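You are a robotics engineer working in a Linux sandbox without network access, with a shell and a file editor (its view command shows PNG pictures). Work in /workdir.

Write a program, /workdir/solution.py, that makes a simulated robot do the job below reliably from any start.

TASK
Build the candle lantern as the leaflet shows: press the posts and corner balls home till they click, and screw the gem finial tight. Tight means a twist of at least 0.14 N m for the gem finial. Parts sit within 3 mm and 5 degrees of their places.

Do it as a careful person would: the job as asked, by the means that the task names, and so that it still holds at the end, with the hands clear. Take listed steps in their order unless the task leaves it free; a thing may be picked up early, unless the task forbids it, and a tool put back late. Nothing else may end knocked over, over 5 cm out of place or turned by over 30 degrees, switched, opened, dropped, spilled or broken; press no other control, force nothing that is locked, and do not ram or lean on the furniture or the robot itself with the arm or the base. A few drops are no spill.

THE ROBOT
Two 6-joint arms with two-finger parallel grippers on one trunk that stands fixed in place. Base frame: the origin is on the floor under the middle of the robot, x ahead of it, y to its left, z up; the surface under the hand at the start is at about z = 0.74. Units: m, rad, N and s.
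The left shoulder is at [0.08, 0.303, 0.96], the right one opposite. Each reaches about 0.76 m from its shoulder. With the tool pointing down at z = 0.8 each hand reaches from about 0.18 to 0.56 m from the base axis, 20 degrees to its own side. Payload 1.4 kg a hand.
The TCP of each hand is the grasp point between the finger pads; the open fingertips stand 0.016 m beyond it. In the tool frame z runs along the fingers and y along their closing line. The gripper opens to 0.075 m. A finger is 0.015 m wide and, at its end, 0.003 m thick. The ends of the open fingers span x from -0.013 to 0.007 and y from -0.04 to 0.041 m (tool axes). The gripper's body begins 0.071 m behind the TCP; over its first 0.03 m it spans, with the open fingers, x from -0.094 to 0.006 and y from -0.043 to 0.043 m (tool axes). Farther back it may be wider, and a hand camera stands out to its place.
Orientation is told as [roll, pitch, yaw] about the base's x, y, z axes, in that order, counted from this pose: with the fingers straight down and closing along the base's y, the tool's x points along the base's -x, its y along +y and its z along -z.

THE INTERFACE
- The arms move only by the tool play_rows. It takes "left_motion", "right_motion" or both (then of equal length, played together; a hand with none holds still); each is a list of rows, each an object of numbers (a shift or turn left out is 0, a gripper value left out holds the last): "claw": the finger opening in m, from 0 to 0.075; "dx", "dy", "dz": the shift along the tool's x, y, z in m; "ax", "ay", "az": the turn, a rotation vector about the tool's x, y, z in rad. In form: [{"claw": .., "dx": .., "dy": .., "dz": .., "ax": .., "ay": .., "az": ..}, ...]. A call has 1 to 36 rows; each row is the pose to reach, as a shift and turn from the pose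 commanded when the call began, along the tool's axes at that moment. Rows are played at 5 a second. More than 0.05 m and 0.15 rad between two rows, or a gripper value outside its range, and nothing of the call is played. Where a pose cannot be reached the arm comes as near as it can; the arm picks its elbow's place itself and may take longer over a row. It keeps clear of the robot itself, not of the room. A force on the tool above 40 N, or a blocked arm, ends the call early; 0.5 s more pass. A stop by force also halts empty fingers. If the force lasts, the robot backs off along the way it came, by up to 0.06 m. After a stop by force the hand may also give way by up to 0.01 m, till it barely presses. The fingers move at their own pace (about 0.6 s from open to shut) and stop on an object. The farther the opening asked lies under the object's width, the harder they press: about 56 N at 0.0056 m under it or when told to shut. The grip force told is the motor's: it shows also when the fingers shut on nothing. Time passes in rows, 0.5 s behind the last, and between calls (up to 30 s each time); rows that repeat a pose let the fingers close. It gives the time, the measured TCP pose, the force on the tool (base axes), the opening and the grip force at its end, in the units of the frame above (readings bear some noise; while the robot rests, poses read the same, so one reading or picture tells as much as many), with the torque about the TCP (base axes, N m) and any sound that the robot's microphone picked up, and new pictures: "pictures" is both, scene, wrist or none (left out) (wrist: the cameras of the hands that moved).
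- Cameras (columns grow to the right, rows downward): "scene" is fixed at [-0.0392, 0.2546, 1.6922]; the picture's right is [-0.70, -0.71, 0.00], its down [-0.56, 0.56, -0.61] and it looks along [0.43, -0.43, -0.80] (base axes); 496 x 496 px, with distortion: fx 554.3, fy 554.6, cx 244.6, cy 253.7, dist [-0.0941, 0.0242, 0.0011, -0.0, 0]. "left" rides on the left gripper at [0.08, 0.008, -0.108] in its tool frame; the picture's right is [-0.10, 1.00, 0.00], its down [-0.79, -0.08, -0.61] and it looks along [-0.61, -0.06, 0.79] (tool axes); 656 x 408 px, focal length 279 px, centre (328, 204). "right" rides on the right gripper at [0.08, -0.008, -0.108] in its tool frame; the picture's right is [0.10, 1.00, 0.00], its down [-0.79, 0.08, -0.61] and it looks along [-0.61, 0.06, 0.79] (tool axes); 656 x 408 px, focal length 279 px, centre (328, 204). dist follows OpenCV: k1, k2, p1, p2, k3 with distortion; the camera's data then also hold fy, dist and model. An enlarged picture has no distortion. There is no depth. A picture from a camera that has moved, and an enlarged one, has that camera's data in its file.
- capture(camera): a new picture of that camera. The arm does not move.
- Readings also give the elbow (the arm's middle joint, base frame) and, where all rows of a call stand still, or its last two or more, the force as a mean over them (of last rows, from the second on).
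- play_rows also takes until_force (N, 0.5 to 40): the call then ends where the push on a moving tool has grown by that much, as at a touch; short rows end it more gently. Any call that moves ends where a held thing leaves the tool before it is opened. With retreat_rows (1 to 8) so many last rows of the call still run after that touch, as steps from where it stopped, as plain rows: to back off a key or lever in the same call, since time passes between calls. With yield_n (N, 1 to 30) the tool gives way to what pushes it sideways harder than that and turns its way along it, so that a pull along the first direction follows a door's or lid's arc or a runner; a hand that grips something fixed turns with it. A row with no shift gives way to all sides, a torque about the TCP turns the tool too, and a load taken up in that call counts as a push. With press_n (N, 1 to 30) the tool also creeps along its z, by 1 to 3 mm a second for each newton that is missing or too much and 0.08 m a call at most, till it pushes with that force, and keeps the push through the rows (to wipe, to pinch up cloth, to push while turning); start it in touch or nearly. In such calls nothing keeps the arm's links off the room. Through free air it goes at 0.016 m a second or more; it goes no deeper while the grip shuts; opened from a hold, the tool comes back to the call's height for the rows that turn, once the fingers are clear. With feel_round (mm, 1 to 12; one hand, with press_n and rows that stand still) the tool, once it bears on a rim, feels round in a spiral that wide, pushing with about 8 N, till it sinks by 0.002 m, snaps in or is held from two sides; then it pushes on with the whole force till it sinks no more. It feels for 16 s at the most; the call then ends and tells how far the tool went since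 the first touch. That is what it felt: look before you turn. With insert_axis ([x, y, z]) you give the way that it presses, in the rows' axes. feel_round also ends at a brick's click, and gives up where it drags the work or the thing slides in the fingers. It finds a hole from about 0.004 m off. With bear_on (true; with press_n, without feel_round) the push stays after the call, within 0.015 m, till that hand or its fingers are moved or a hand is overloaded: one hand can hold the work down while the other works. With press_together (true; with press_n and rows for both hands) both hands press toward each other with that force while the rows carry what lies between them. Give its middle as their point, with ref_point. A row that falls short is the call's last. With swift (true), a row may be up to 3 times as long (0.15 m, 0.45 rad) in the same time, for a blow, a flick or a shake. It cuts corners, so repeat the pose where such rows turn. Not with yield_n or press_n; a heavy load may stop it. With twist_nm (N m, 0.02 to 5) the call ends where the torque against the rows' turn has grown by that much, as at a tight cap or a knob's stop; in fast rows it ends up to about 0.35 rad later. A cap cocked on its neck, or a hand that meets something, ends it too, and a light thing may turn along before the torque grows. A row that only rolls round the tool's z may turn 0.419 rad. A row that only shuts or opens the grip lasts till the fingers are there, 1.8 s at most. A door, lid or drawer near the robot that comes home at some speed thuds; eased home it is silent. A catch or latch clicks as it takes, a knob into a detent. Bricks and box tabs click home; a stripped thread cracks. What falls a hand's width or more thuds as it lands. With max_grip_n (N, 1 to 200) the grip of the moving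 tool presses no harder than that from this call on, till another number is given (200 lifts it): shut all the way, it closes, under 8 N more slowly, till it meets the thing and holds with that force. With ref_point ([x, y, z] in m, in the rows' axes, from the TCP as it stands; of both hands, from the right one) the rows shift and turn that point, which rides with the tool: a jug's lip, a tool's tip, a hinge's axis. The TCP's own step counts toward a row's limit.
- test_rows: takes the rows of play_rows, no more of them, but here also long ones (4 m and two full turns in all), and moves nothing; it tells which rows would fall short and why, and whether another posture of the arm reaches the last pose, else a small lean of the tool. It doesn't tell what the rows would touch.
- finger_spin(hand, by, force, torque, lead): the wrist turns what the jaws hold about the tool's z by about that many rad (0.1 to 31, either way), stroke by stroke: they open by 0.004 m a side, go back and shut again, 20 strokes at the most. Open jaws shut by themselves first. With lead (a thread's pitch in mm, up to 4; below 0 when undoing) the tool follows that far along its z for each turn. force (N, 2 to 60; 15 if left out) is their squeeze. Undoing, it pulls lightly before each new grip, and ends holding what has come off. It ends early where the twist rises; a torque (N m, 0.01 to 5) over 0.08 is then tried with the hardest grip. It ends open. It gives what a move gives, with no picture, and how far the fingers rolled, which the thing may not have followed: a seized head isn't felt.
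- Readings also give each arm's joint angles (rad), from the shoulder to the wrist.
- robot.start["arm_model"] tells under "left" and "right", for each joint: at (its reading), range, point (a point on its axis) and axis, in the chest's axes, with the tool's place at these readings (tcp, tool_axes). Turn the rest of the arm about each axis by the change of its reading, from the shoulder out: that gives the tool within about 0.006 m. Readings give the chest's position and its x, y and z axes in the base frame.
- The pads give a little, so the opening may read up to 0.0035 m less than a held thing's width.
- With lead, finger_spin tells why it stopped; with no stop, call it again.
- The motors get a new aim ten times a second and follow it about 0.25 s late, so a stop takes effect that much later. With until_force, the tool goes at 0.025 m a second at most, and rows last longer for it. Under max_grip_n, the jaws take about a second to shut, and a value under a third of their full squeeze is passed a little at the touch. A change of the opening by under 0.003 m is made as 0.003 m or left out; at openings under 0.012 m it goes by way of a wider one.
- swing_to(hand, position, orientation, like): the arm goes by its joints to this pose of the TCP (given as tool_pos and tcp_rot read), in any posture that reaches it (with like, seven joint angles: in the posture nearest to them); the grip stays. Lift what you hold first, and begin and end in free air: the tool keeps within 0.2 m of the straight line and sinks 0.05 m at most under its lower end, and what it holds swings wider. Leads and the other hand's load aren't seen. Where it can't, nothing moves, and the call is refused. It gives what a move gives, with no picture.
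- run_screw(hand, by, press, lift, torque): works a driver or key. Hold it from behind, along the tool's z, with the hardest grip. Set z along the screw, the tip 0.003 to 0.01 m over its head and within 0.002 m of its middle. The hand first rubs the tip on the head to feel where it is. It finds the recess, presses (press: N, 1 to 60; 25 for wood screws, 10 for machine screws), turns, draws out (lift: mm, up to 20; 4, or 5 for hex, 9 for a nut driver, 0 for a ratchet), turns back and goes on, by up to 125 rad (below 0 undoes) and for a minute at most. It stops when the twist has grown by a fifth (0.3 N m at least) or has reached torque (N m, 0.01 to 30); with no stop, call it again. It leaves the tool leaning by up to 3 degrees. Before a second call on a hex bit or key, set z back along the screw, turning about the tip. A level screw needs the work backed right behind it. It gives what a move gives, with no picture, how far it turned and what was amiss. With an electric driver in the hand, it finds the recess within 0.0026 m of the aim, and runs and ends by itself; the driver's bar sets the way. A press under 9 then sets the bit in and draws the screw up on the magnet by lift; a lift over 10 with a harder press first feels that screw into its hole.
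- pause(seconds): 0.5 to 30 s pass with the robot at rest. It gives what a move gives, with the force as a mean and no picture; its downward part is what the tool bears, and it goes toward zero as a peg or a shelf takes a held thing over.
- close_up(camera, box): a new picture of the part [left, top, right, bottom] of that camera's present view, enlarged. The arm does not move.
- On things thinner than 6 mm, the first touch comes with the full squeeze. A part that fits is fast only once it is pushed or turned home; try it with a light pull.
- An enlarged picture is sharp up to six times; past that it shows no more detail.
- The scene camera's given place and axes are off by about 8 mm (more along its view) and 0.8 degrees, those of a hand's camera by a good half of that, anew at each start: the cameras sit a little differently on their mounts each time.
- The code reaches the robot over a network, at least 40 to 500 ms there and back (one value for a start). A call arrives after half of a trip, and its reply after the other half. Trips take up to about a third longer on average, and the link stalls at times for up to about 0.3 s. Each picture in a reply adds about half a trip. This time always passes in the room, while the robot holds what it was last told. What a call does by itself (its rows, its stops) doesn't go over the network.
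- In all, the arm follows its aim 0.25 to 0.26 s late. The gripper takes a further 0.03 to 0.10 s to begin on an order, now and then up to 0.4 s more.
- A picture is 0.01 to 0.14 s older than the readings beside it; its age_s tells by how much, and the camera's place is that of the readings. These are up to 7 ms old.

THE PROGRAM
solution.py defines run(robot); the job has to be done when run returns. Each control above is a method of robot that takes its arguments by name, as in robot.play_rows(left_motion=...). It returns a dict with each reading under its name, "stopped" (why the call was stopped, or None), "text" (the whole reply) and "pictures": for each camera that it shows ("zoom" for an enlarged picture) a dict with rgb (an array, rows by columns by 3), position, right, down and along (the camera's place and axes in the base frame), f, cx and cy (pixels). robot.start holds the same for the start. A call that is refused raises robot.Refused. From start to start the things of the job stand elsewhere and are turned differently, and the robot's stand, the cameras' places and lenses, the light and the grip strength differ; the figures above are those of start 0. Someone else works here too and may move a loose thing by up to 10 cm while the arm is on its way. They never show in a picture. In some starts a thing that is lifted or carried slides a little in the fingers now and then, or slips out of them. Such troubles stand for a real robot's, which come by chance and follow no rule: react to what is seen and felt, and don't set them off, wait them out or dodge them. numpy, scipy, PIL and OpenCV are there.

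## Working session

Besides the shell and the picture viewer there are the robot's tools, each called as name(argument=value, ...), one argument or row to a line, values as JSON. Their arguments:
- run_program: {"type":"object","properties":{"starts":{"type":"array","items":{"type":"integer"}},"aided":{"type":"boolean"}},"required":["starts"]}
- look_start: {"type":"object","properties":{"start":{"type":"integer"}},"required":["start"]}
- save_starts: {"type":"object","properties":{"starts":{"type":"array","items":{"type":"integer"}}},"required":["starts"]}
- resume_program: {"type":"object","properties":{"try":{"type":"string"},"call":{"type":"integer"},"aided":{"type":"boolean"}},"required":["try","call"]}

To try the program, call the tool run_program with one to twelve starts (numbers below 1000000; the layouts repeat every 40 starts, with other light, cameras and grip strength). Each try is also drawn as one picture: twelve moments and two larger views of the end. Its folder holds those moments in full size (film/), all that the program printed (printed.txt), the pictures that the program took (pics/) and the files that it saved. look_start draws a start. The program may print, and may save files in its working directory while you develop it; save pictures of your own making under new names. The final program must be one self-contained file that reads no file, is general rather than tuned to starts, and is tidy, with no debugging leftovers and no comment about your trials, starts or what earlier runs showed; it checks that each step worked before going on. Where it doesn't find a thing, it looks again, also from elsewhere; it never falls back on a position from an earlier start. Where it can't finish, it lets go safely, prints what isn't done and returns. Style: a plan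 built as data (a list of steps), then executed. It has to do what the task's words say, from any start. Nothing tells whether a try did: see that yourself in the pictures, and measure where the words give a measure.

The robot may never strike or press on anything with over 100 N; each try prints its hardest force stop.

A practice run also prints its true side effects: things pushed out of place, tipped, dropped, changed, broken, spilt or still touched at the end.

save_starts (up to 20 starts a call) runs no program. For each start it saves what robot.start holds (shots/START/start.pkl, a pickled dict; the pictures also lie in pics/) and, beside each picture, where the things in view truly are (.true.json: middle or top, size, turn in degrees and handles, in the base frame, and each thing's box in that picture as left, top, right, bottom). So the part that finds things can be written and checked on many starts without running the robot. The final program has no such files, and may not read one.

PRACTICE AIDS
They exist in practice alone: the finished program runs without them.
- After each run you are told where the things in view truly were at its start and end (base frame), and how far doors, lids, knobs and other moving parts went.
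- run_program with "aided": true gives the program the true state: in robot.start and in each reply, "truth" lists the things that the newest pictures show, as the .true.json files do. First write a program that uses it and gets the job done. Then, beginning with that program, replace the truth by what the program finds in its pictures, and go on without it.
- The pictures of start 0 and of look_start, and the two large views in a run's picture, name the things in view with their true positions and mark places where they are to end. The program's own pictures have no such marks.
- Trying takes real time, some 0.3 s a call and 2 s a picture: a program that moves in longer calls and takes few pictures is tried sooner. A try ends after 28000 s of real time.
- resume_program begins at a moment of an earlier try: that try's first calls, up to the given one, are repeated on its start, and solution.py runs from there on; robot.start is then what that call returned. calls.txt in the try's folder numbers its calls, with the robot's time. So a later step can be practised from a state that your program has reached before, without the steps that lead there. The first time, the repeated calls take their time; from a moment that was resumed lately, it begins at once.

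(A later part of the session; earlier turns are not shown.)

```bash
cd /workdir; wc -l src/*.py; diff -r src tmp/src_050 && echo same; cat dev/build.sh; cat dev/final.py
```

```text
   117 src/a_geom.py
   138 src/b_shape.py
   203 src/c_parts.py
   352 src/d_vision.py
    80 src/e_kin.py
   101 src/f_belief.py
   231 src/g_arm.py
   158 src/h_room.py
   408 src/i_station.py
   176 src/j_grasps.py
   579 src/k_skills.py
    76 src/l_plan.py
  2619 total
same
#!/bin/bash
# build.sh [dev-main]: solution.py from the modules (+ hook and a dev main)
cd /workdir
if [ -n "$1" ]; then cat src/*.py dev/hook.py dev/$1.py > solution.py; else cat src/*.py > solution.py; fi
python -c "import solution" && wc -l solution.py; rm -rf __pycache__
# final.py: solution.py from the modules, without the development lines
import glob,re,ast,sys
text=''.join(open(f).read() for f in sorted(glob.glob('/workdir/src/*.py')))
text=''.join(l for l in text.splitlines(True) if not re.match(r'\s*log\(',l) and not l.rstrip().endswith('#dev'))
tree=ast.parse(text)
out=sys.argv[1] if len(sys.argv)>1 else '/workdir/solution.py'
open(out,'w').write(text)
names={n.id for n in ast.walk(tree) if isinstance(n,ast.Name) and isinstance(n.ctx,ast.Load)}|{n.attr for n in ast.walk(tree) if isinstance(n,ast.Attribute) and isinstance(n.ctx,ast.Load)}
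assert 'log' not in names and 'U' not in names
for n in ast.walk(tree):
    if isinstance(n,(ast.FunctionDef,ast.ClassDef)) and n.name not in names and n.name not in('run','__init__'):print('unused def',n.name)
    if isinstance(n,ast.Attribute) and isinstance(n.ctx,ast.Store) and n.attr not in names:print('unused attr',n.attr,n.lineno)
    if isinstance(n,ast.FunctionDef):
        loads={m.id for m in ast.walk(n) if isinstance(m,ast.Name) and isinstance(m.ctx,ast.Load)}
        for v in {m.id for m in ast.walk(n) if isinstance(m,ast.Name) and isinstance(m.ctx,ast.Store)}|{a.arg for a in n.args.args}:
            if v not in loads and v not in('_','self'):print('unused local',n.name,v)
for n in tree.body:
    if isinstance(n,ast.Assign):
        for m in ast.walk(n.targets[0]):
            if isinstance(m,ast.Name) and m.id not in names:print('unused global',m.id)
print(len(text.splitlines()),'lines; longest',max(map(len,text.splitlines())),'; over 130:',sum(len(l)>130 for l in text.splitlines()))
```

```bash
cd /workdir; cat src/i_station.py
```

```text
# ---------------------------------------------------------------------------
# The work station: getting about, looking and searching
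# ---------------------------------------------------------------------------

KIT = {"plinth": PLINTH, "rack": FULL_RACK, "frame": FRAME, "roof": ROOF, "cup": CUP, "candle": CANDLE, "finial": FINIAL,
       **{f"ball {n}": BALL for n in (1, 2, 3, 4)}, "tray": TRAY, **{f"post {n}": POST for n in (1, 2, 3, 4)},
       "mirror": MIRROR, **{f"pane {n}": PANE for n in (1, 2, 3)}}
LEAFLET = Shape().solid([(x, y, z) for y in (-900, 900) for x, z in ((155, 0), (293, 260), (400, 0), (400, 260))])
UNSEEN = Shape().solid(box_corners((160, 700), (-900, 900), (740, 880))).add(LEAFLET, pose((0.33, 0, TABLE)))
TABLE_SPOTS = np.array(list(itertools.product(np.arange(0.13, 0.66, 0.02), np.arange(-0.8, 0.7, 0.02), (TABLE + 0.015,))))
ON_TABLE = spread(np.array([2.5, 2.5, 0.1]) * MM, np.array([0.05, 0.05, 2.5]) * DEG)
PUSHED = spread(np.array([20, 20, 1]) * MM, np.array([0.4, 0.4, 12]) * DEG)
LOOSE = spread(2.5 * MM, 3 * DEG)
IN_SEAT = spread(0.4 * MM, 1.2 * DEG)
SURE = {FULL_RACK: 0.46, RACK: 0.45, TRAY: 0.5, BALL: 0.45, PLINTH: 0.52, FINIAL: 0.52}

# What is left of a body that is no longer seen: where it was, and what may still stand there.
Trace = collections.namedtuple("Trace", "parent middle ghosts")
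# One way to do a thing: what it costs, the arm, the tool poses that it takes, and what else belongs to it.
Choice = collections.namedtuple("Choice", "cost arm tools details")


def untold(camera, body, shift, angle):
    """A spread of about this much in what a view tells little of: how a pane that is seen edge-on lies in its own plane,
    and how a ball leans whose hole does not show, unless that alters its outline."""
    T = body.pose()
    sight = unit(T[:3, 3] - camera.pose()[:3, 3])
    if body.kind is BALL and sight @ T[:3, 2] < 0.2:
        return block_diag(np.zeros((3, 3)), np.eye(3) - np.outer(sight, sight) * (sight @ T[:3, 2] > -0.2)) * (20 * angle) ** 2
    edgewise = body.kind in (MIRROR, PANE) and abs(sight @ T[:3, 1]) < 0.25
    return edgewise * both(T) @ spread(shift * (X + Z), angle * Y) @ both(T).T


class Station:
    def __init__(self, robot):
        self.robot, self.rng = robot, np.random.default_rng(0)
        self.start_afresh()

    def start_afresh(self):
        """Takes nothing as known but where each camera sees its own fingers."""
        self.belief, reply = Belief(), self.robot.pause(seconds=0.5)
        self.arms = [Arm(self.robot, self.belief, name, reply) for name in ("right", "left")]
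        self.bodies = {name: Body(self.belief, kind, name) for name, kind in KIT.items()}
        self.plinth, self.rack, self.stocked = self.bodies["plinth"], self.bodies["rack"], False
        self.gold = [[] for _ in PANE_SLOTS]    # how golden the pane in each slot has looked so far
        self.lost, self.aim, self.shunned = {}, None, []
        self.front = math.inf   # the table is known to reach this near to the robot
        for arm in self.arms:
            arm.grip(14 * MM)
            self.look(arm, [arm])

    def other(self, arm):
        return self.arms[arm is self.arms[0]]

    def located(self):
        return [body for body in self.bodies.values() if body.root().parent]

    def missing(self):
        return [body for body in self.bodies.values() if not body.parent]

    def holder(self):
        return next((arm for arm in self.arms if arm.held), None)

    def lose(self, body, why="is not where it should be"):
        """Gives up where a body is; it will be searched for around there."""
        ghosts = [(thing.shape, thing.pose()) for thing in self.located() if body in thing.line()]
        T, parent, body.parent = body.pose(), body.parent, None
        middle = moved(T, body.kind.middle)
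        if parent in self.arms:
            parent.held, parent, ghosts, body.T = None, None, [], T
        self.lost[body] = Trace(parent, middle, ghosts)
        raise Trouble(f"the {body.name} {why}")

    # Getting about

    def room(self, arm=None, without=(), other_at=None):
        """What stands on the table; for a given arm also the other arm, where it is or with its tool at a pose."""
        things = [(body.shape, body.pose()) for body in self.located()
                  if body not in without and body.root().parent is self.belief]
        things += [ghost for trace in self.lost.values() for ghost in trace.ghosts]
        things.append((LEAFLET, pose(self.rack.T[:3, 3])) if self.rack.parent else (UNSEEN, np.eye(4)))
        other = arm and self.other(arm)
        return Room(things, other and other.obstacle(other.pose() if other_at is None else other_at), self.shunned)

    def travel(self, arm, T, claw=None):
        """Takes the tool to T along a free path; where the robot will not follow it, along one farther from the other arm."""
        self.aim = arm.chain, T
        if arm.chain.solve(T)[1] < -0.05:
            raise Trouble(f"the place is out of the {arm.name} arm's reach")
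        room = self.room(arm)
        early = claw if room.clearance(arm.chain, arm.posture()[None], arm.spheres(claw))[0] > 0 else None
        for room.wariness in (2.4, 2.4, 5, 1):
            path = room.path(arm.chain, arm.posture(), arm.chain.solve(T)[0], arm.spheres(early), self.rng)
            if path and arm.swing([arm.joints_for(arm.chain.tool(q))[0] for q in path], early):
                raise Trouble(f"the {arm.name} arm was stopped ({arm.reply['stopped']})")
            if np.linalg.norm(gap(T, arm.pose()) * (1, 1, 1, 0.05, 0.05, 0.05)) < 16 * MM:
                return arm.grip(claw) if claw != early else None
            log("NOT THERE", path and len(path), gap(T, arm.pose()) / U, arm.q, arm.joints_for(T), arm.reply[arm.name + "_joint angles"])
        raise Trouble(f"the {arm.name} arm finds no way to its place")

    def park(self, arm, first=True):
        """Takes the arm to its own side; if its way is barred, the other arm goes before it."""
        side = np.sign(arm.chain.base[1])
        T = tool_pose((0.23, 0.54 * side, 1.0), 0.9 * side)
        try:
            if np.linalg.norm(gap(T, arm.pose())[:3]) > 0.05:
                self.travel(arm, T)
        except Trouble:
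            if not first:
                raise
            for mover in (self.other(arm), arm):
                self.park(mover, False)

    def choose(self, choices, tries=30):
        """The cheapest choice that the robot agrees to, if any; a refusal also counts against the choices like it."""
        choices = [choice for choice in choices if choice.cost < NEVER]
        costs, ends = np.array([choice.cost for choice in choices]), np.array([choice.tools[-1] for choice in choices])
        for _ in range(min(tries, len(choices))):
            best = costs.argmin()
            _, arm, tools, _ = choices[best]
            if not self.other(arm).held:
                self.park(self.other(arm))
            if arm.reaches(tools):
                return choices[best]
            costs += 2 * likeness(ends, tools[-1]) * [choice.arm is arm for choice in choices]
            costs[best] = math.inf

    # Looking

    def screens(self, camera, body, T=None):
        """All that may stand between a camera and a body."""
        eye = camera.pose()[:3, 3]
        middle, radius = (body.pose()[:3, 3], 0.05) if body in self.arms else (
            moved(body.pose() if T is None else T, body.kind.middle), body.kind.radius)
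        screens = [(arm.shape, arm.pose(), (0.8 if arm.camera is camera else 2) * MM)
                   for arm in self.arms if arm is not body and np.linalg.norm(arm.pose()[:3, 3] - eye) < 0.45]
        screens.append((STAND, np.eye(4), 0))
        for thing in self.located():
            centre = moved(thing.pose(), thing.kind.middle)
            nearest = eye + (middle - eye) * np.clip((centre - eye) @ (middle - eye) / np.sum((middle - eye) ** 2), 0, 1)
            if thing is not body and np.linalg.norm(centre - nearest) < radius + thing.kind.radius and thing.kind is not TRAY:
                screens.append((thing.shape, thing.pose(), -MM if thing is getattr(body, "parent", None) else 0.6 * MM))
        return screens

    def learn(self, camera, body, fit):
        """Takes a fit into the belief; a body that is not where it was thought to be has shifted."""
        if body.kind is BALL and fit.T[:3, 2] @ body.pose()[:3, 2] < 0.97:
            body.T = pose(body.T[:3, 3], (inv(body.parent.pose()) @ fit.T)[:3, :3])
            body.loosen(spread(0, 10 * DEG))
        sight = fit.T[:3, 3] - camera.pose()[:3, 3]
        bias = spread(0.1 * MM, 0.15 * DEG) + block_diag(0.004 ** 2 * np.outer(sight, sight), np.zeros((3, 3)))
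        soften = np.linalg.inv(np.eye(6) + fit.info @ (bias + untold(camera, body, 2 * MM, 2 * DEG)))
        info, pull = soften @ fit.info, soften @ (fit.info @ gap(fit.T, body.pose()) + fit.pull)
        for looser in (1, 4, 25, 0):
            H, cov = self.belief.relation(body, camera)
            weighed = np.linalg.solve(np.eye(6) + info @ cov, pull)
            fit.surprise = weighed @ cov @ weighed
            if fit.surprise < 22 or not looser or body in self.arms:
                break
            for shifted in {body, body.root()}:
                shifted.loosen(looser * shifted.play)
        self.belief.update(H, info, pull)

    def measure(self, camera, picture, body, strict=False):
        """Fits a body to the picture near where it is expected. None if it is out of sight, else whether it is there."""
        slack = 0.15 if body.kind in (MIRROR, PANE) and body.parent is camera.parent else 0.5
        cov, screens = 3 * self.belief.relation(body, camera)[1] + spread(slack * MM, slack * DEG), self.screens(camera, body)
        play = np.zeros((6, 6))
        for link in {body, body.root()} if body not in self.arms else ():
            outer = carry(link.pose(), body.pose()) @ both(link.parent.pose())
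            play += outer @ link.play @ outer.T
        sure = SURE.get(body.kind, 0.56)
        stiffness = untold(camera, body, 0.4 / MM, 0.6 / DEG)
        near, far = (np.linalg.inv(np.linalg.inv(cov + more * play) + stiffness) for more in (1, 12))
        fit = fit_part(picture, camera.pose(), body, body.pose(), near, screens)
        if fit.support < sure + 0.1 and fit.seen > 0.12:
            farther = fit_part(picture, camera.pose(), body, body.pose(), far, screens)
            fit = farther if farther.support > max(sure, fit.support + 0.08) and farther.evidence > fit.evidence else fit
        self.fit = fit  #dev
        if fit.seen < (0.4 if strict and fit.support < 0.7 else 0.22 if body.kind in (MIRROR, PANE, POST) else 0.12):
            return None
        astray = np.linalg.norm(gap(fit.T, body.pose())[:3]) > 15 * MM
        if astray and (self.ends_match(camera, picture, fit.T) < 0.1 if body.kind is RACK
                       else fit.seen < 0.3 and fit.support < sure + 0.2):
            return None
        there = bool(fit.support > sure - (0 if strict or astray else 0.12))
        if there:
            self.learn(camera, body, fit)
        return there

    def look(self, arm, *groups, strict=False):
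        """One close picture for each group of bodies; tells for each body what measure does."""
        seen = {}
        for group in groups:
            points = [moved(body.pose(), np.vstack(body.shape.corners[:2] + body.shape.corners[4:6] if body in self.arms
                                                   else body.shape.corners)) for body in group]
            picture = arm.camera.shoot(np.vstack(points), 4.5)
            for body in group:
                seen[body] = self.measure(arm.camera, picture, body, strict)
        return seen

    # Searching

    def vacant(self, spots):
        """Whether a thing that is still missing could lie at each spot."""
        free = np.all((spots[:, :2] > TABLE_SPOTS[0, :2]) & (spots[:, :2] < TABLE_SPOTS[-1, :2]), axis=1)
        for body in self.located():
            if body.parent is self.belief and body.kind not in (RACK, TRAY):
                free &= np.linalg.norm(spots - moved(body.T, body.kind.middle), axis=1) > max(0.6 * body.kind.radius, 18 * MM)
        return free & (LEAFLET.distance(spots - self.rack.T[:3, 3]) > 0 if self.rack.parent else True)

    def underlying(self, spots):
        """Whether the tray of the loose parts could have its middle at each spot."""
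        parts = [body.T[:2, 3] for body in self.located() if body.parent is self.belief and body.kind not in FLAT]
        return np.linalg.norm(spots[:, :2] - np.mean(parts or [(0, 0)], axis=0), axis=1) < 0.15 * (len(parts) > 3)

    def ends_match(self, camera, picture, T):
        """How much better the ends of the mat suit the rack at T than one place along, where it looks much the same."""
        points = moved(T, MAT_ENDS.reshape(-1, 3))
        slate = picture.share(SLATE, picture.project(moved(inv(camera.pose()), points))[:, None])
        votes = ((slate - 0.35) * camera.covers(camera.parent.pose()[None], points, 2)[0]).reshape(4, -1).mean(1)
        return min(votes[0] - votes[1], votes[2] - votes[3])

    def examine(self, camera, wide, body, guess):
        """The best fit of a missing body to a close picture of a place, over all the ways that it can lie."""
        kind, middle = body.kind, moved(guess, body.kind.middle)
        picture, guesses = wide, [guess]
        if kind.radius < 0.12:
            picture = camera.shoot(middle + 1.2 * kind.radius * np.vstack([np.eye(3), -np.eye(3)]))
            near = sightings(picture, camera.pose(), kind, kind.rests,
                             lambda spots: np.linalg.norm(spots - middle, axis=1) < 8 * MM + 0.25 * kind.radius)
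            guesses = [T for _, T in near[:2 * len(kind.rests)]] or guesses
        if kind is FULL_RACK:
            guesses = [max((guess @ pose(places * RACK_PITCH * MM * X) for places in (0, -1, 1)),
                           key=lambda T: self.ends_match(camera, wide, T))]
        J = camera.jacobian()[3:5]
        askew, sight = math.sqrt(np.trace(J @ self.belief.cov @ J.T)), middle - camera.pose()[:3, 3]
        lean = math.hypot(askew, (0.5 if kind in FLAT else 9) * DEG)
        cov = spread(2 * MM + 0.02 * kind.radius, (lean, lean, 6 * DEG))
        cov[:3, :3] += np.outer(sight, sight) * (0.02 ** 2 + askew ** 2)
        screens = self.screens(camera, body, guess)
        fits = [(fit_part(picture, camera.pose(), body, T, cov, screens, 2), T) for T in guesses]
        fit, T = max(fits, key=lambda entry: entry[0].evidence)
        if kind not in FLAT and 0.35 < fit.support < 0.7:
            fit, T = max((fit, T), (fit_part(picture, camera.pose(), body, fit.T, cov, screens, 2), fit.T),
                         key=lambda entry: entry[0].evidence)
        T = min([T] + [T @ echo for echo in kind.echoes], key=lambda place: np.linalg.norm(gap(fit.T, place)[:3]))
        self.picture, self.fit = picture, fit  #dev
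        fit.colour = picture.share(kind.tint, picture.project(moved(inv(camera.pose()) @ fit.T, kind.core)))
        return fit, T, picture

    def identify(self, camera, wide, bodies, rests):
        """Looks in a picture for missing bodies of one kind."""
        kind = bodies[0].kind
        allowed = self.underlying if kind is TRAY else self.vacant
        for score, guess in sightings(wide, camera.pose(), kind, kind.rests[:rests], allowed)[:len(bodies) + 3]:
            middle = moved(guess, kind.middle)[None]
            hidden = any(shape.hides(moved(inv(T), camera.pose()[:3, 3]), moved(inv(T), middle), 2 * MM)[0]
                         for shape, T, _ in self.screens(camera, bodies[0], guess)) and kind.radius < 0.12
            if score < 0.3 or hidden or not allowed(middle)[0]:
                continue
            fit, T, picture = self.examine(camera, wide, bodies[0], guess)
            enough = 0.4 if kind is FULL_RACK or fit.support > (0.74 if kind is TRAY else 0.88) else 0.58
            if (fit.support > SURE.get(kind, 0.6) and fit.seen > enough and allowed(moved(fit.T, kind.middle)[None])[0]
                    and fit.colour > (0.4 if kind is TRAY or fit.support > 0.84 else 0.65)
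                    and (kind is not FULL_RACK or self.ends_match(camera, wide, fit.T) > 0.1)):
                body, flat = bodies.pop(0), kind in FLAT
                self.lost.pop(body, None)
                if kind is PLINTH:
                    same = min((pose(R=R) for R in QUARTERS), key=lambda quarter: abs(yaw_of(inv(body.T) @ T @ quarter)))
                    T, fit = T @ same, fit_part(picture, camera.pose(), body, fit.T @ same, IN_SEAT, ())
                lean = (0.05 if flat else 8) * DEG
                body.put(self.belief, T, spread((0.05, 0.05, (0.1 if flat else 5) * MM), (lean, lean, 15 * DEG)),
                         ON_TABLE if flat else LOOSE)
                self.learn(camera, body, fit)
                if kind is FULL_RACK:
                    body.kind = RACK
                    for post, hole in zip([post for post in self.missing() if post.kind is POST], POST_HOLES):
                        post.put(body, hole, IN_SEAT)
                if not bodies:
                    return

    def look_again(self, arm, wide, body):
        """A body that seemed gone may be found at its old place from another side, or near it with all that it bears."""
        (body.parent, middle, ghosts), before, camera = self.lost[body], body.T, arm.camera
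        shown = body in self.located() and camera.lens.shows(moved(inv(camera.pose()), middle), 40)
        found = shown and self.look(arm, [body], strict=True)[body]
        if shown and not found and len(ghosts) > 1 and body.parent is self.belief:
            whole = functools.reduce(lambda shape, ghost: shape.add(ghost[0], inv(ghosts[0][1]) @ ghost[1]), ghosts, Shape())
            fingers = [(arm.shape, arm.pose(), MM)]
            fit = max((fit_shape([wide], camera.pose(), whole, nudged(before, np.r_[x, y, 0, 0, 0, 0]), PUSHED, fingers)
                       for x, y in itertools.product((-0.05, 0, 0.05), repeat=2)), key=lambda entry: entry.evidence)
            log("WHOLE", fit.support, fit.seen, gap(fit.T, before) / U)
            body.T = nudged(before, gap(fit.T, before) * (1, 1, 0, 0, 0, 1))
            body.loosen(ON_TABLE)
            found = self.look(arm, [body], strict=True)[body]
        if found:
            del self.lost[body]
        else:
            body.parent, body.T = None, before

    def stock_rack(self, camera, picture):
        """The rack's slots hold the panes; the golden one is the mirror."""
        for slot, shares in zip(PANE_SLOTS, self.gold):
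            border = moved(self.rack.T @ slot, PANE.core)
            border = border[camera.covers(camera.parent.pose()[None], border, 10)[0]]
            if len(border) > len(PANE.core) / 2:
                shares.append(picture.share(GOLD, picture.project(moved(inv(camera.pose()), border))))
        gold = np.array([np.mean(shares or [0]) * math.sqrt(min(map(len, self.gold))) for shares in self.gold])
        self.stocked = np.sort(gold)[-1] > 1.5 * np.sort(gold)[-2] + 0.35
        panes = [body for body in self.bodies.values() if body.kind in (MIRROR, PANE)]
        for pane, slot in zip(panes, np.argsort(-gold)) if self.stocked else ():
            pane.put(self.rack, PANE_SLOTS[slot], spread(np.array([0.5, 2, 0.3]) * MM, np.array([0.2, 2.5, 0.6]) * DEG))

    def find_front(self, arm, picture):
        """Follows the bright table top from the rack towards the robot, as far as this picture shows it."""
        xs = self.rack.T[0, 3] - np.arange(0.14, 0.3, 0.004)
        spots = np.array(list(itertools.product(xs, np.arange(-0.5, 0.4, 0.01), (TABLE,))))
        shown = arm.camera.covers(arm.pose()[None], spots).reshape(len(xs), -1)
        bright = picture.share(TOP, picture.project(moved(inv(arm.camera.pose()), spots))[:, None]).reshape(len(xs), -1)
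        top = (bright * shown).sum(1) > np.maximum(7, 0.4 * shown.sum(1))
        self.front = min(self.front, xs[np.argmin(np.r_[top[2:], False]) + 1])

    def settle(self, body):
        """A loose thing rests on the table or on a mat; at a mat's edge it is at least no lower than the table."""
        T = body.pose()
        corners = moved(T, body.kind.corners)
        ground = Room([(mat.shape, mat.T) for mat in self.located() if mat.kind in (RACK, TRAY)]).heights(corners)[:, 0]
        above = corners[:, 2] - ground.min()
        if body.parent is self.belief and -15 * MM < above.min() < 7 * MM * (np.ptp(ground) < MM):
            H = body.jacobian()[2:3] + np.cross(corners[above.argmin()] - T[:3, 3], UP) @ body.jacobian()[3:]
            info = np.array([[(1.2 * MM) ** -2]])
            self.belief.update(H, info, info[0] * -above.min())

    def viewpoints(self, arm, spots=TABLE_SPOTS, most=200):
        """Tool poses high over the table, and how well each shows each of the spots."""
        side, draw = np.sign(arm.chain.base[1]), self.rng.uniform
        tools = np.array([tool_pose(arm.chain.base * [1, 1, 0] + turn(UP * swing) @ (draw(0.2, 0.42), 0, draw(0.97, 1.05)),
                                    swing + draw(-1.8, 1.8), draw(-0.45, 0.2))
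                          for swing in side * draw(-1.2, 1.0, 900)])
        tools = tools[self.room().costs(arm.chain, tools, arm.spheres(), least=18 * MM) < 2][:most]
        distances = np.linalg.norm(spots - (tools @ arm.camera.T)[:, None, :3, 3], axis=-1)
        return [(arm, T) for T in tools], arm.camera.covers(tools, spots) * np.clip(2.6 - 4.5 * distances, 0, 1)

    def visit(self, arm, T):
        """Takes a wide picture from a viewpoint, if the arm can go there, and measures the large bodies in it."""
        self.park(self.other(arm))
        if arm.reaches([T]):
            self.travel(arm, T, None if arm.opening < 20 * MM else 14 * MM)
            wide = arm.camera.shoot()
            for body in self.located():
                if body.kind in FLAT:
                    self.measure(arm.camera, wide, body, strict=True)
            return wide

    def calibrate(self, step):
        """Each camera looks at the plinth in postures that differ much, which shows how the arms truly stand. If one
        misses it, some earlier sighting may have been false."""
        for arm in self.arms:
            views, shown = self.viewpoints(arm, moved(self.plinth.pose(), skin(PLINTH)), None)
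            postures, novelty = arm.chain.solve(np.array([T for _, T in views]))[0] * (2, 3, 2, 2, 2, 1), 1
            for _ in range(3):
                best = (shown.mean(1) ** 3 * novelty).argmax()
                novelty = np.minimum(novelty, np.linalg.norm(postures - postures[best], axis=1) / 3)
                if self.visit(*views[best]) and self.look(arm, [self.plinth], strict=True)[self.plinth] is False:
                    self.start_afresh()
                    raise Trouble("the cameras do not agree where the plinth is")
        return True

    def search(self, wanted):
        """Looks from one place after another till the wanted bodies are found."""
        if not wanted:
            return
        views, shown = zip(*(self.viewpoints(arm) for arm in self.arms if not arm.held))
        views, shown = sum(views, []), np.vstack(shown)
        eyes = np.array([(T @ arm.camera.T)[:3, 3] for arm, T in views])
        chances = 0.1 + np.exp(-np.sum((TABLE_SPOTS - (0.4, -0.12, TABLE)) ** 2 / np.array([0.2, 0.5, 1]) ** 2, axis=1))
        for trace in self.lost.values():
            chances += 30 * np.exp(-np.sum((TABLE_SPOTS - trace.middle)[:, :2] ** 2, axis=1) / 0.13 ** 2)
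        for _ in range(16):
            if all(body.parent for body in wanted):
                return
            if self.rack.parent and not self.stocked:
                chances += np.linalg.norm(TABLE_SPOTS - moved(self.rack.T, RACK.middle), axis=1) < 0.12
            best = (shown @ (chances * self.vacant(TABLE_SPOTS))).argmax()
            arm, T = views[best]
            chances *= 1 - 0.75 * shown[best]
            shown[np.linalg.norm(eyes - eyes[best], axis=1) < 0.07] *= 0.4
            wide = self.visit(arm, T)
            if not wide:
                continue
            for body in list(self.lost):
                self.look_again(arm, wide, body)
            for kind in dict.fromkeys(body.kind for body in self.missing()):
                bodies = [body for body in self.missing() if body.kind is kind]
                if kind is MIRROR and self.rack.parent and not self.stocked:
                    self.stock_rack(arm.camera, wide)
                elif bodies and (self.rack.parent or kind in (PLINTH, FULL_RACK)) and (self.stocked or kind is not PANE):
                    self.identify(arm.camera, wide, bodies, 1 if kind is FINIAL else None)
            if self.rack.parent:
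                self.find_front(arm, wide)
                log("FRONT", self.front / MM, (self.rack.T[0, 3] - self.front) / MM)
        self.bodies = {name: body for name, body in self.bodies.items() if body.parent or body.kind is not TRAY}
        unfound = [body.name for body in wanted if body in self.missing()]
        if unfound:
            raise Trouble("cannot find the " + ", ".join(unfound))
```

```bash
cd /workdir; sed -n 1,330p src/k_skills.py
```

```text
# ---------------------------------------------------------------------------
# Handling the parts
# ---------------------------------------------------------------------------

# How well a part's pose in the fingers is known, and how far it may slide there (mm and degrees, in the tool's axes).
HOLD = ((1.2, 0.3, 1.2), (1, 2.5, 1)), ((1.5, 0.2, 1.5), (0.7, 3, 0.7))
BALL_HOLD = ((1.2, 0.3, 1.2), (8, 8, 8)), HOLD[1]
FLAT_HOLD = ((1.2, 0.15, 1.2), (0.25, 2.5, 0.25)), ((1.5, 0.06, 1.5), (0.1, 3, 0.1))


class Fitting:
    """A part in a hand and the seat that it is to go into; the bodies that guide it or show the way, how well it must
    be lined up, and the forces to try for pressing it home."""

    def __init__(self, arm, mate, seat, guides=(), within=MM, pushes=()):
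        self.arm, self.part, self.mate, self.seat = arm, arm.held, mate, seat
        self.guides, self.within, self.pushes = guides, within, pushes
        self.entry = SLOT_DEPTH if mate.kind is RACK else self.part.kind.entry
        self.viewers, self.watched = [arm], False

    def tool(self, height, aside=(0, 0)):
        """The tool pose that has the part so high over its seat."""
        return pose(np.r_[aside, height]) @ self.mate.pose() @ self.seat @ inv(self.part.T)

    def miss(self):
        """How far the part is from its seat, as shift and turn."""
        return gap(self.part.pose(), self.mate.pose() @ self.seat)

    def point(self):
        return self.part.T[:3, 3]

    def landmarks(self, viewer):
        """The guides for a camera to look at, the nearest first; the holder's sees only those beside the seat."""
        guides = [guide for guide in self.guides if viewer is not self.arm or np.linalg.norm((guide.T - self.seat)[:2, 3]) < 0.08]
        return sorted(guides, key=lambda guide: np.linalg.norm(gap(guide.pose(), viewer.camera.pose())[:3]))

    def doubt(self):
        """The deviation of the sideways miss."""
        return math.sqrt(np.linalg.eigvalsh(self.arm.belief.relation(self.part, self.mate)[1][:2, :2])[-1])


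class Handler(Station):
    def steer(self, arm, goal, point=(0, 0, 0), within=(1, 1, 2), stride=8 * MM, hop=0):
        """Brings the tool to a pose in free air, till a point that rides with it is within so many mm of its place, and
        tells how far off it is. With a hop it comes from above, so that the joints need not reverse to go on down."""
        aim = goal
        for attempt in range(4):
            if arm.glide(aim, stride, [raised(aim, hop)] if hop else []):
                raise Trouble(f"the {arm.name} hand was stopped ({arm.reply['stopped']})")
            miss = moved(goal, point) - moved(arm.pose(), point)
            close = np.abs(miss) < np.array(within) * MM
            if close.all() or np.linalg.norm(miss) > (8 if attempt else 13) * MM:
                break
            aim = pose(-miss * np.where(close, 1, 0.15)) @ goal
        return miss

    def approach(self, arm, part, grasp, gape):
        """Comes up to a part with open fingers, looking on the way."""
        planned, far, axis = part.pose() @ grasp, standoff(part.kind, grasp), part.pose()[:3, 2]
        self.travel(arm, backed(far)(planned), min(part.kind.width + gape, WIDEST))
        if part.parent is self.rack:
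            self.look(arm, [self.rack])
        for distance in (far - 14 * MM, 0):
            seen = self.look(arm, [part], [arm])[part]
            shift = gap(part.pose() @ grasp, planned)
            if not seen and part.parent not in self.arms:
                arm.glide(backed(far)(planned))
                self.lose(part)
            if part.kind is BALL and np.linalg.norm(shift[3:]) > 5 * DEG and abs(axis @ part.pose()[:3, 2]) > 0.7:
                grasp = inv(part.pose()) @ pose(part.pose()[:3, 3], planned[:3, :3]) @ pose(-BALL.pad)
                shift = gap(part.pose() @ grasp, planned)
            if np.linalg.norm(shift[:3]) > 15 * MM or np.linalg.norm(shift[3:]) > 14 * DEG:
                arm.glide(backed(far)(planned))
                raise Trouble(f"the {part.name} lies otherwise than it seemed")
            within = (1.5, 1.5, 7) if distance else (0.8, 0.8, 1) if part.parent in self.arms else (1.2, 1.2, 1.5)
            miss = self.steer(arm, backed(distance)(part.pose() @ grasp), within=within)
        if np.linalg.norm(miss) > 5 * MM or miss @ planned[:3, 2] > max(2.5 * MM, FINGER[0, 0] * MM - part.kind.pad[2] - 4 * MM):
            arm.glide(backed(far)(planned))
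            raise Trouble(f"the fingers do not get round the {part.name}")
        return grasp

    def close(self, arm, part, grasp, askew=False):
        """Shuts the fingers on a part, which they centre and square up between them; lightly, if they come askew."""
        kind = part.kind
        widest = (part.parent.opening if part.parent in self.arms else kind.width) + (10 if askew else 1) * MM
        arm.grip(0, LIGHT_GRIP if askew else FULL_GRIP)
        if not kind.narrowest < arm.opening < widest:
            arm.grip(kind.width + GAPE)
            arm.glide(backed(standoff(kind, grasp))(arm.pose()))
            part.loosen(4 * part.play)
            raise Trouble(f"the fingers did not get hold of the {part.name}")
        pinch = grasp @ pose(kind.pad)
        step = gap(inv(arm.pose()) @ part.pose() @ pinch, pose(kind.pad)) * (1, 0, 1, kind is BALL, 1, kind is BALL)
        T = nudged(pose(kind.pad), step) @ inv(pinch)
        lever = carry(pose(kind.pad), T)
        cov, play = (lever @ spread(np.array(shifts) * MM, np.array(turns) * DEG) @ lever.T
                     for shifts, turns in (BALL_HOLD if kind is BALL else FLAT_HOLD if kind.deep else HOLD))
        part.put(arm, T, cov, play)
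        arm.held = part

    def check_hold(self, arm, viewer=None):
        """Looks at what the hand holds: it may have slid in the fingers, or out of them; a pane may have swung round."""
        part, viewer = arm.held, viewer or arm
        part.loosen(0.05 * part.play)
        if arm.opening < 0.75 * part.kind.narrowest:
            self.lose(part)
        if self.look(viewer, [part])[part] is False:
            part.loosen(16 * part.play)
            held, pad = part.T, pose(part.kind.pad)
            for swing in (0, 15, -15, 30, -30) if part.kind.deep and viewer is not arm else (0,):
                part.T = pad @ pose(R=turn(Y * swing * DEG)) @ inv(pad) @ held
                if self.look(viewer, [part], strict=bool(swing))[part]:
                    return
            part.T = held

    def pick(self, arm, part, grasp, gape, slant):
        """A part that is taken askew swings into line with the fingers as it comes free; till then it wedges them apart."""
        kind = part.kind
        height = max(0.035, kind.entry + HOVER) if part.parent is self.plinth else 0.035
        grasp = kind.slanted(self.approach(arm, part, kind.slanted(grasp, slant), gape), -slant)
        self.close(arm, part, grasp, bool(slant))
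        arm.glide(raised(arm.pose(), height), 6 * MM)
        for lift in range(4 if slant else 0):
            arm.grip(None)
            part.loosen((9 if lift else 1) * part.play)
            if arm.opening < kind.width - 0.55 * MM:
                break
            arm.glide(raised(arm.pose(), 18 * MM), 6 * MM)
        self.check_hold(arm)

    def let_go(self, arm):
        """Opens the fingers and draws the hand back from the part, in a way that the arm can go."""
        part = arm.held
        distance, arm.held = standoff(part.kind, inv(part.T)), None
        arm.grip(part.kind.width + SLACK)
        start = arm.pose()
        for way in (UP - start[:3, 2], UP, -start[:3, 2]):
            arm.glide(pose(unit(way) * distance) @ start, 8 * MM)
            if np.linalg.norm(gap(arm.pose(), start)[:3]) > 0.7 * distance:
                break

    def lower(self, fitting, height, aside, push=7):
        """Takes the part down to a height over its seat, or till it bears even a push; tells how high it then is."""
        arm = fitting.arm
        for _ in range(20):
            before = fitting.miss()[2]
            goal = max(height, before - np.clip(12 * arm.give(fitting.point()), 10 * MM, 24 * MM))
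            arm.glide(fitting.tool(goal, aside), 5 * MM, touching=True)
            if goal == height or before - fitting.miss()[2] < 3 * MM:
                break
        for force in sorted({min(push, 9 * MM / arm.give(fitting.point())), push}):
            if fitting.miss()[2] > height + 3 * MM:
                arm.press(force, fitting.point())
        log("DOWN", fitting.miss() / U)
        return fitting.miss()[2]

    def ways_down(self, arm, places):
        """Choices for setting the held part down at one of the (pose, further cost) pairs, turned in any way."""
        room, part, choices = self.room(), arm.held, []
        for place, further in places:
            turned = np.array([swivelled(k * 15 * DEG, moved(place, part.kind.middle)) @ place
                               for k in range(1 if part.kind is PLINTH else 24)])
            costs = place_costs(room, arm, part.kind, turned, inv(part.T)[None])[:, 0] + further
            choices += [Choice(cost, arm, [raised(T, 0.03) @ inv(part.T), T @ inv(part.T)], T) for cost, T in zip(costs, turned)]
        return choices

    def put_down(self, arm, choices=None):
        """Sets the held part on free ground: unless told where, as it rests best if the hand allows, else as nearly so
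        as the hand can come from above."""
        part, kind, room = arm.held, arm.held.kind, self.room()
        attitudes = [kind.rests[0], *(tool_pose((0, 0, 0), 0, tilt) @ part.T for tilt in (-0.7, 0, 0.7))]
        choices = choices or self.ways_down(arm, [(place, 15 * (2 - T[2, :3] @ attitudes[0][2, :3]) * (T is not attitudes[0]))
                                                  for T in attitudes for place in stands(room, [arm], self.front, kind, T)])
        choice = self.choose(choices)
        if not choice:
            raise Trouble(f"there is no place to put the {part.name} down")
        self.travel(arm, choice.tools[0])
        self.check_hold(arm)
        fitting = Fitting(arm, self.belief, choice.details)
        self.steer(arm, fitting.tool(14 * MM), fitting.point(), (4, 4, 4))
        if abs(self.lower(fitting, -10 * MM, (0, 0), 0)) < 12 * MM:
            part.expect(self.belief, nudged(part.pose(), fitting.miss() * (0, 0, -1, 0, 0, 0)), [1, 1, 1.5 * MM, 1, 1, 1])
        there = pose(fitting.miss()[:3] * (1, 1, 0)) @ fitting.seat
        self.let_go(arm)
        part.put(self.belief, there, *((2 * ON_TABLE, ON_TABLE) if kind in FLAT else (spread(3 * MM, 4 * DEG), LOOSE)))
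        return self.look(arm, [part])[part] or self.lose(part)

    def meet(self, giver, options, costs):
        """Brings the held part to where the other hand can come to one of the options, and tells which."""
        choice = self.choose(meetings(self.room(), giver, self.other(giver), options, costs, self.rng), 10)
        if not choice:
            raise Trouble(f"the hands cannot meet at the {giver.held.name}")
        self.travel(giver, choice.tools[0])
        self.check_hold(giver)
        return choice.details

    def offers(self, giver, values):
        """The grasps in which the other hand could take the held part, and the cost of going on in that way."""
        part, kind = giver.held, giver.held.kind
        square = yawed(0 if kind.spins else math.atan2(*part.T[1, :2]))
        options = (inv(square) @ kind.turns[:, None] @ kind.grasps).reshape(-1, 4, 4)
        costs = np.tile(values + awkwardness(kind) + HAND_OVER, len(kind.turns))
        usable = costs < NEVER
        costs[usable] += crowding(kind, inv(part.T), options[usable])
        return options, costs

    def hand_over(self, giver, options, costs):
        """Passes the held part to the other hand."""
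        taker, part, kind = self.other(giver), giver.held, giver.held.kind
        grasp = self.meet(giver, options, costs)
        grasp = self.approach(taker, part, grasp, GAPE)
        distance = standoff(kind, inv(part.T))
        self.close(taker, part, grasp)
        giver.held = None
        giver.grip(kind.width + GAPE)
        giver.glide(backed(distance)(giver.pose()), 8 * MM)
        self.look(giver, [part])
        self.check_hold(taker)

    def inspect(self, arm):
        """Shows the underside of the held part to the other hand's camera."""
        viewer, part = self.other(arm), arm.held
        ways = itertools.product(np.arange(0, 2 * math.pi, 0.5), (0.45, 0.65))
        options = np.array([backed(0.04)(tool_pose((0, 0, 0), yaw, math.pi - tilt)) for yaw, tilt in ways])
        option = self.meet(arm, options, crowding(part.kind, inv(part.T), options))
        self.travel(viewer, part.pose() @ option, 30 * MM)
        self.look(viewer, [part])
        if unsure(part):
            if len(self.shunned) % 3 == 2:
                self.put_down(arm)
            raise Trouble(f"the hole of the {part.name} does not show")

    def routes(self, kind, seat, without, roundabout=True):
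        """For each arm and grasp, the cost of getting a part into its seat from there; roundabout, also by way of the
        table or the other hand. Gives also the places on the table, each with the cost of going on from there."""
        room, places = self.room(without=without), []
        own = values = {arm: place_costs(room, arm, kind, seat @ kind.turns, kind.grasps, kind.entry + SPARE).min(0)
                        for arm in self.arms}
        if roundabout:
            for place in stands(room, self.arms, self.front, kind, np.eye(4)) if kind.stands and kind is not PLINTH else ():
                places.append((place, REGRASP + min((pick_costs(room, arm, kind, place) + own[arm]).min() for arm in self.arms)))
            for arm, (place, further) in itertools.product(self.arms, places):
                own[arm] = np.minimum(own[arm], place_costs(room, arm, kind, place @ kind.turns, kind.grasps).min(0) + further)
            for _ in range(2):
                values = {arm: np.minimum(own[arm], (pair_costs(kind) + values[self.other(arm)]).min(1)) for arm in self.arms}
        return values, places

    def fetch(self, parts, seat):
        """Picks up the one of the parts that is easiest to bring into the seat."""
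        kind = parts[0].kind
        for part in parts:
            self.settle(part)
        for roundabout, gapes, slants, leeway, most in (
                (False, [GAPE], kind.slants, 0, REGRASP + 6), (True, [GAPE], kind.slants, 0, 30),
                (True, [GAPE, SLACK], kind.slants, 0, NEVER), (True, [GAPE, SLACK], {*kind.slants, -10, 10}, 3 * MM, NEVER)):
            values, choices = self.routes(kind, seat, parts, roundabout)[0], []
            for part in parts:
                room, T = self.room(without=[part]), part.pose()
                room.leeway = leeway
                for arm, gape, slant in itertools.product(self.arms, gapes, slants):
                    costs = pick_costs(room, arm, kind, T, gape, slant) + np.minimum(values[arm], 60) + 3 * (gape < GAPE)
                    for k, g in zip(*cheapest(costs, 150, most)):
                        grasp = kind.turns[k] @ kind.grasps[g]
                        tool = T @ kind.slanted(grasp, slant)
                        choices.append(Choice(costs[k, g], arm, [backed(standoff(kind, grasp))(tool), tool],
                                              (part, grasp, gape, slant)))
            choice = self.choose(choices)
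            if choice:
                log("FETCH", choice.details[0].name, choice.arm.name, "cost %.1f" % choice.cost, "tilt %.0f" % (math.acos(-choice.tools[1][2, 2]) / DEG), choice.details[1][:3, 3] / MM, "slant", choice.details[3])
                return self.pick(choice.arm, *choice.details)
        self.lose(parts[0], "is where no hand can take it")

    def regrasp(self, arm, seat, direct):
        """Passes the held part on, or stands it on the table, if that costs less than going to the seat as it is held."""
        values, places = self.routes(arm.held.kind, seat, ())
        options, costs = self.offers(arm, values[self.other(arm)])
        ways = self.ways_down(arm, places)
        down = min([way.cost for way in ways], default=NEVER)
        log("REGRASP direct %.1f down %.1f over %.1f" % (direct, down, costs.min()), arm.held.T[:3, 2])
        if direct <= min(down, costs.min(), NEVER - 1):
            return False
        if costs.min() < min(down, NEVER):
            self.hand_over(arm, options, costs)
        else:
            self.put_down(arm, ways if down < NEVER else None)
        return True


# ---------------------------------------------------------------------------
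# Putting the lantern together
# ---------------------------------------------------------------------------

THREAD, PITCH = 6 * MM, 1 * MM      # of the stud that takes the finial
DOUBT = 1.0 * MM                    # beyond this, one camera does not tell well enough how a part stands to its seat
TWIST = 0.17                        # N m; tight is 0.14


class Builder(Handler):
    def __init__(self, robot):
        super().__init__(robot)
        self.seated, self.clicked, self.targets, self.bearing, self.resisted = {}, set(), [], 4.0, False

    def watch(self, fitting):
        """Has the free hand's camera look on from the side; tells whether it has newly come to do so."""
        arm, part, entry = fitting.arm, fitting.part, fitting.entry
        if fitting.watched:
            return False
        fitting.watched = True
        viewer = self.other(arm)
        points = np.vstack([moved(fitting.tool(height) @ part.T, skin(part.kind)[:8]) for height in (entry + 6 * MM, entry / 2)])
        rooms = [self.room(viewer, other_at=fitting.tool(height)) for height in (entry + HOVER, 0)]
        facing = part.pose()[:3, 1] if part.kind.deep else unit(arm.pose()[:3, 1] * (1, 1, 0))
        screens = [arm, *(body for body in self.seated.values() if body.kind.deep and body.parent)]
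        for T in lookouts(rooms, viewer, points, facing, [(screen.shape, screen.pose()) for screen in screens], self.rng):
            if viewer.reaches([T]):
                self.travel(viewer, T, None if viewer.opening < 20 * MM else 14 * MM)
                self.aim = arm.chain, arm.pose()
                if arm.reaches([fitting.tool(entry / 2), fitting.tool(-4 * MM)]):
                    fitting.viewers.append(viewer)
                    return True
        self.park(viewer)
        return False

    def survey(self, fitting):
        """Looks how the held part stands to its seat; tells whether the seat is still there."""
        mate, seen = fitting.mate, []
        self.check_hold(fitting.arm)
        for viewer in fitting.viewers:
```

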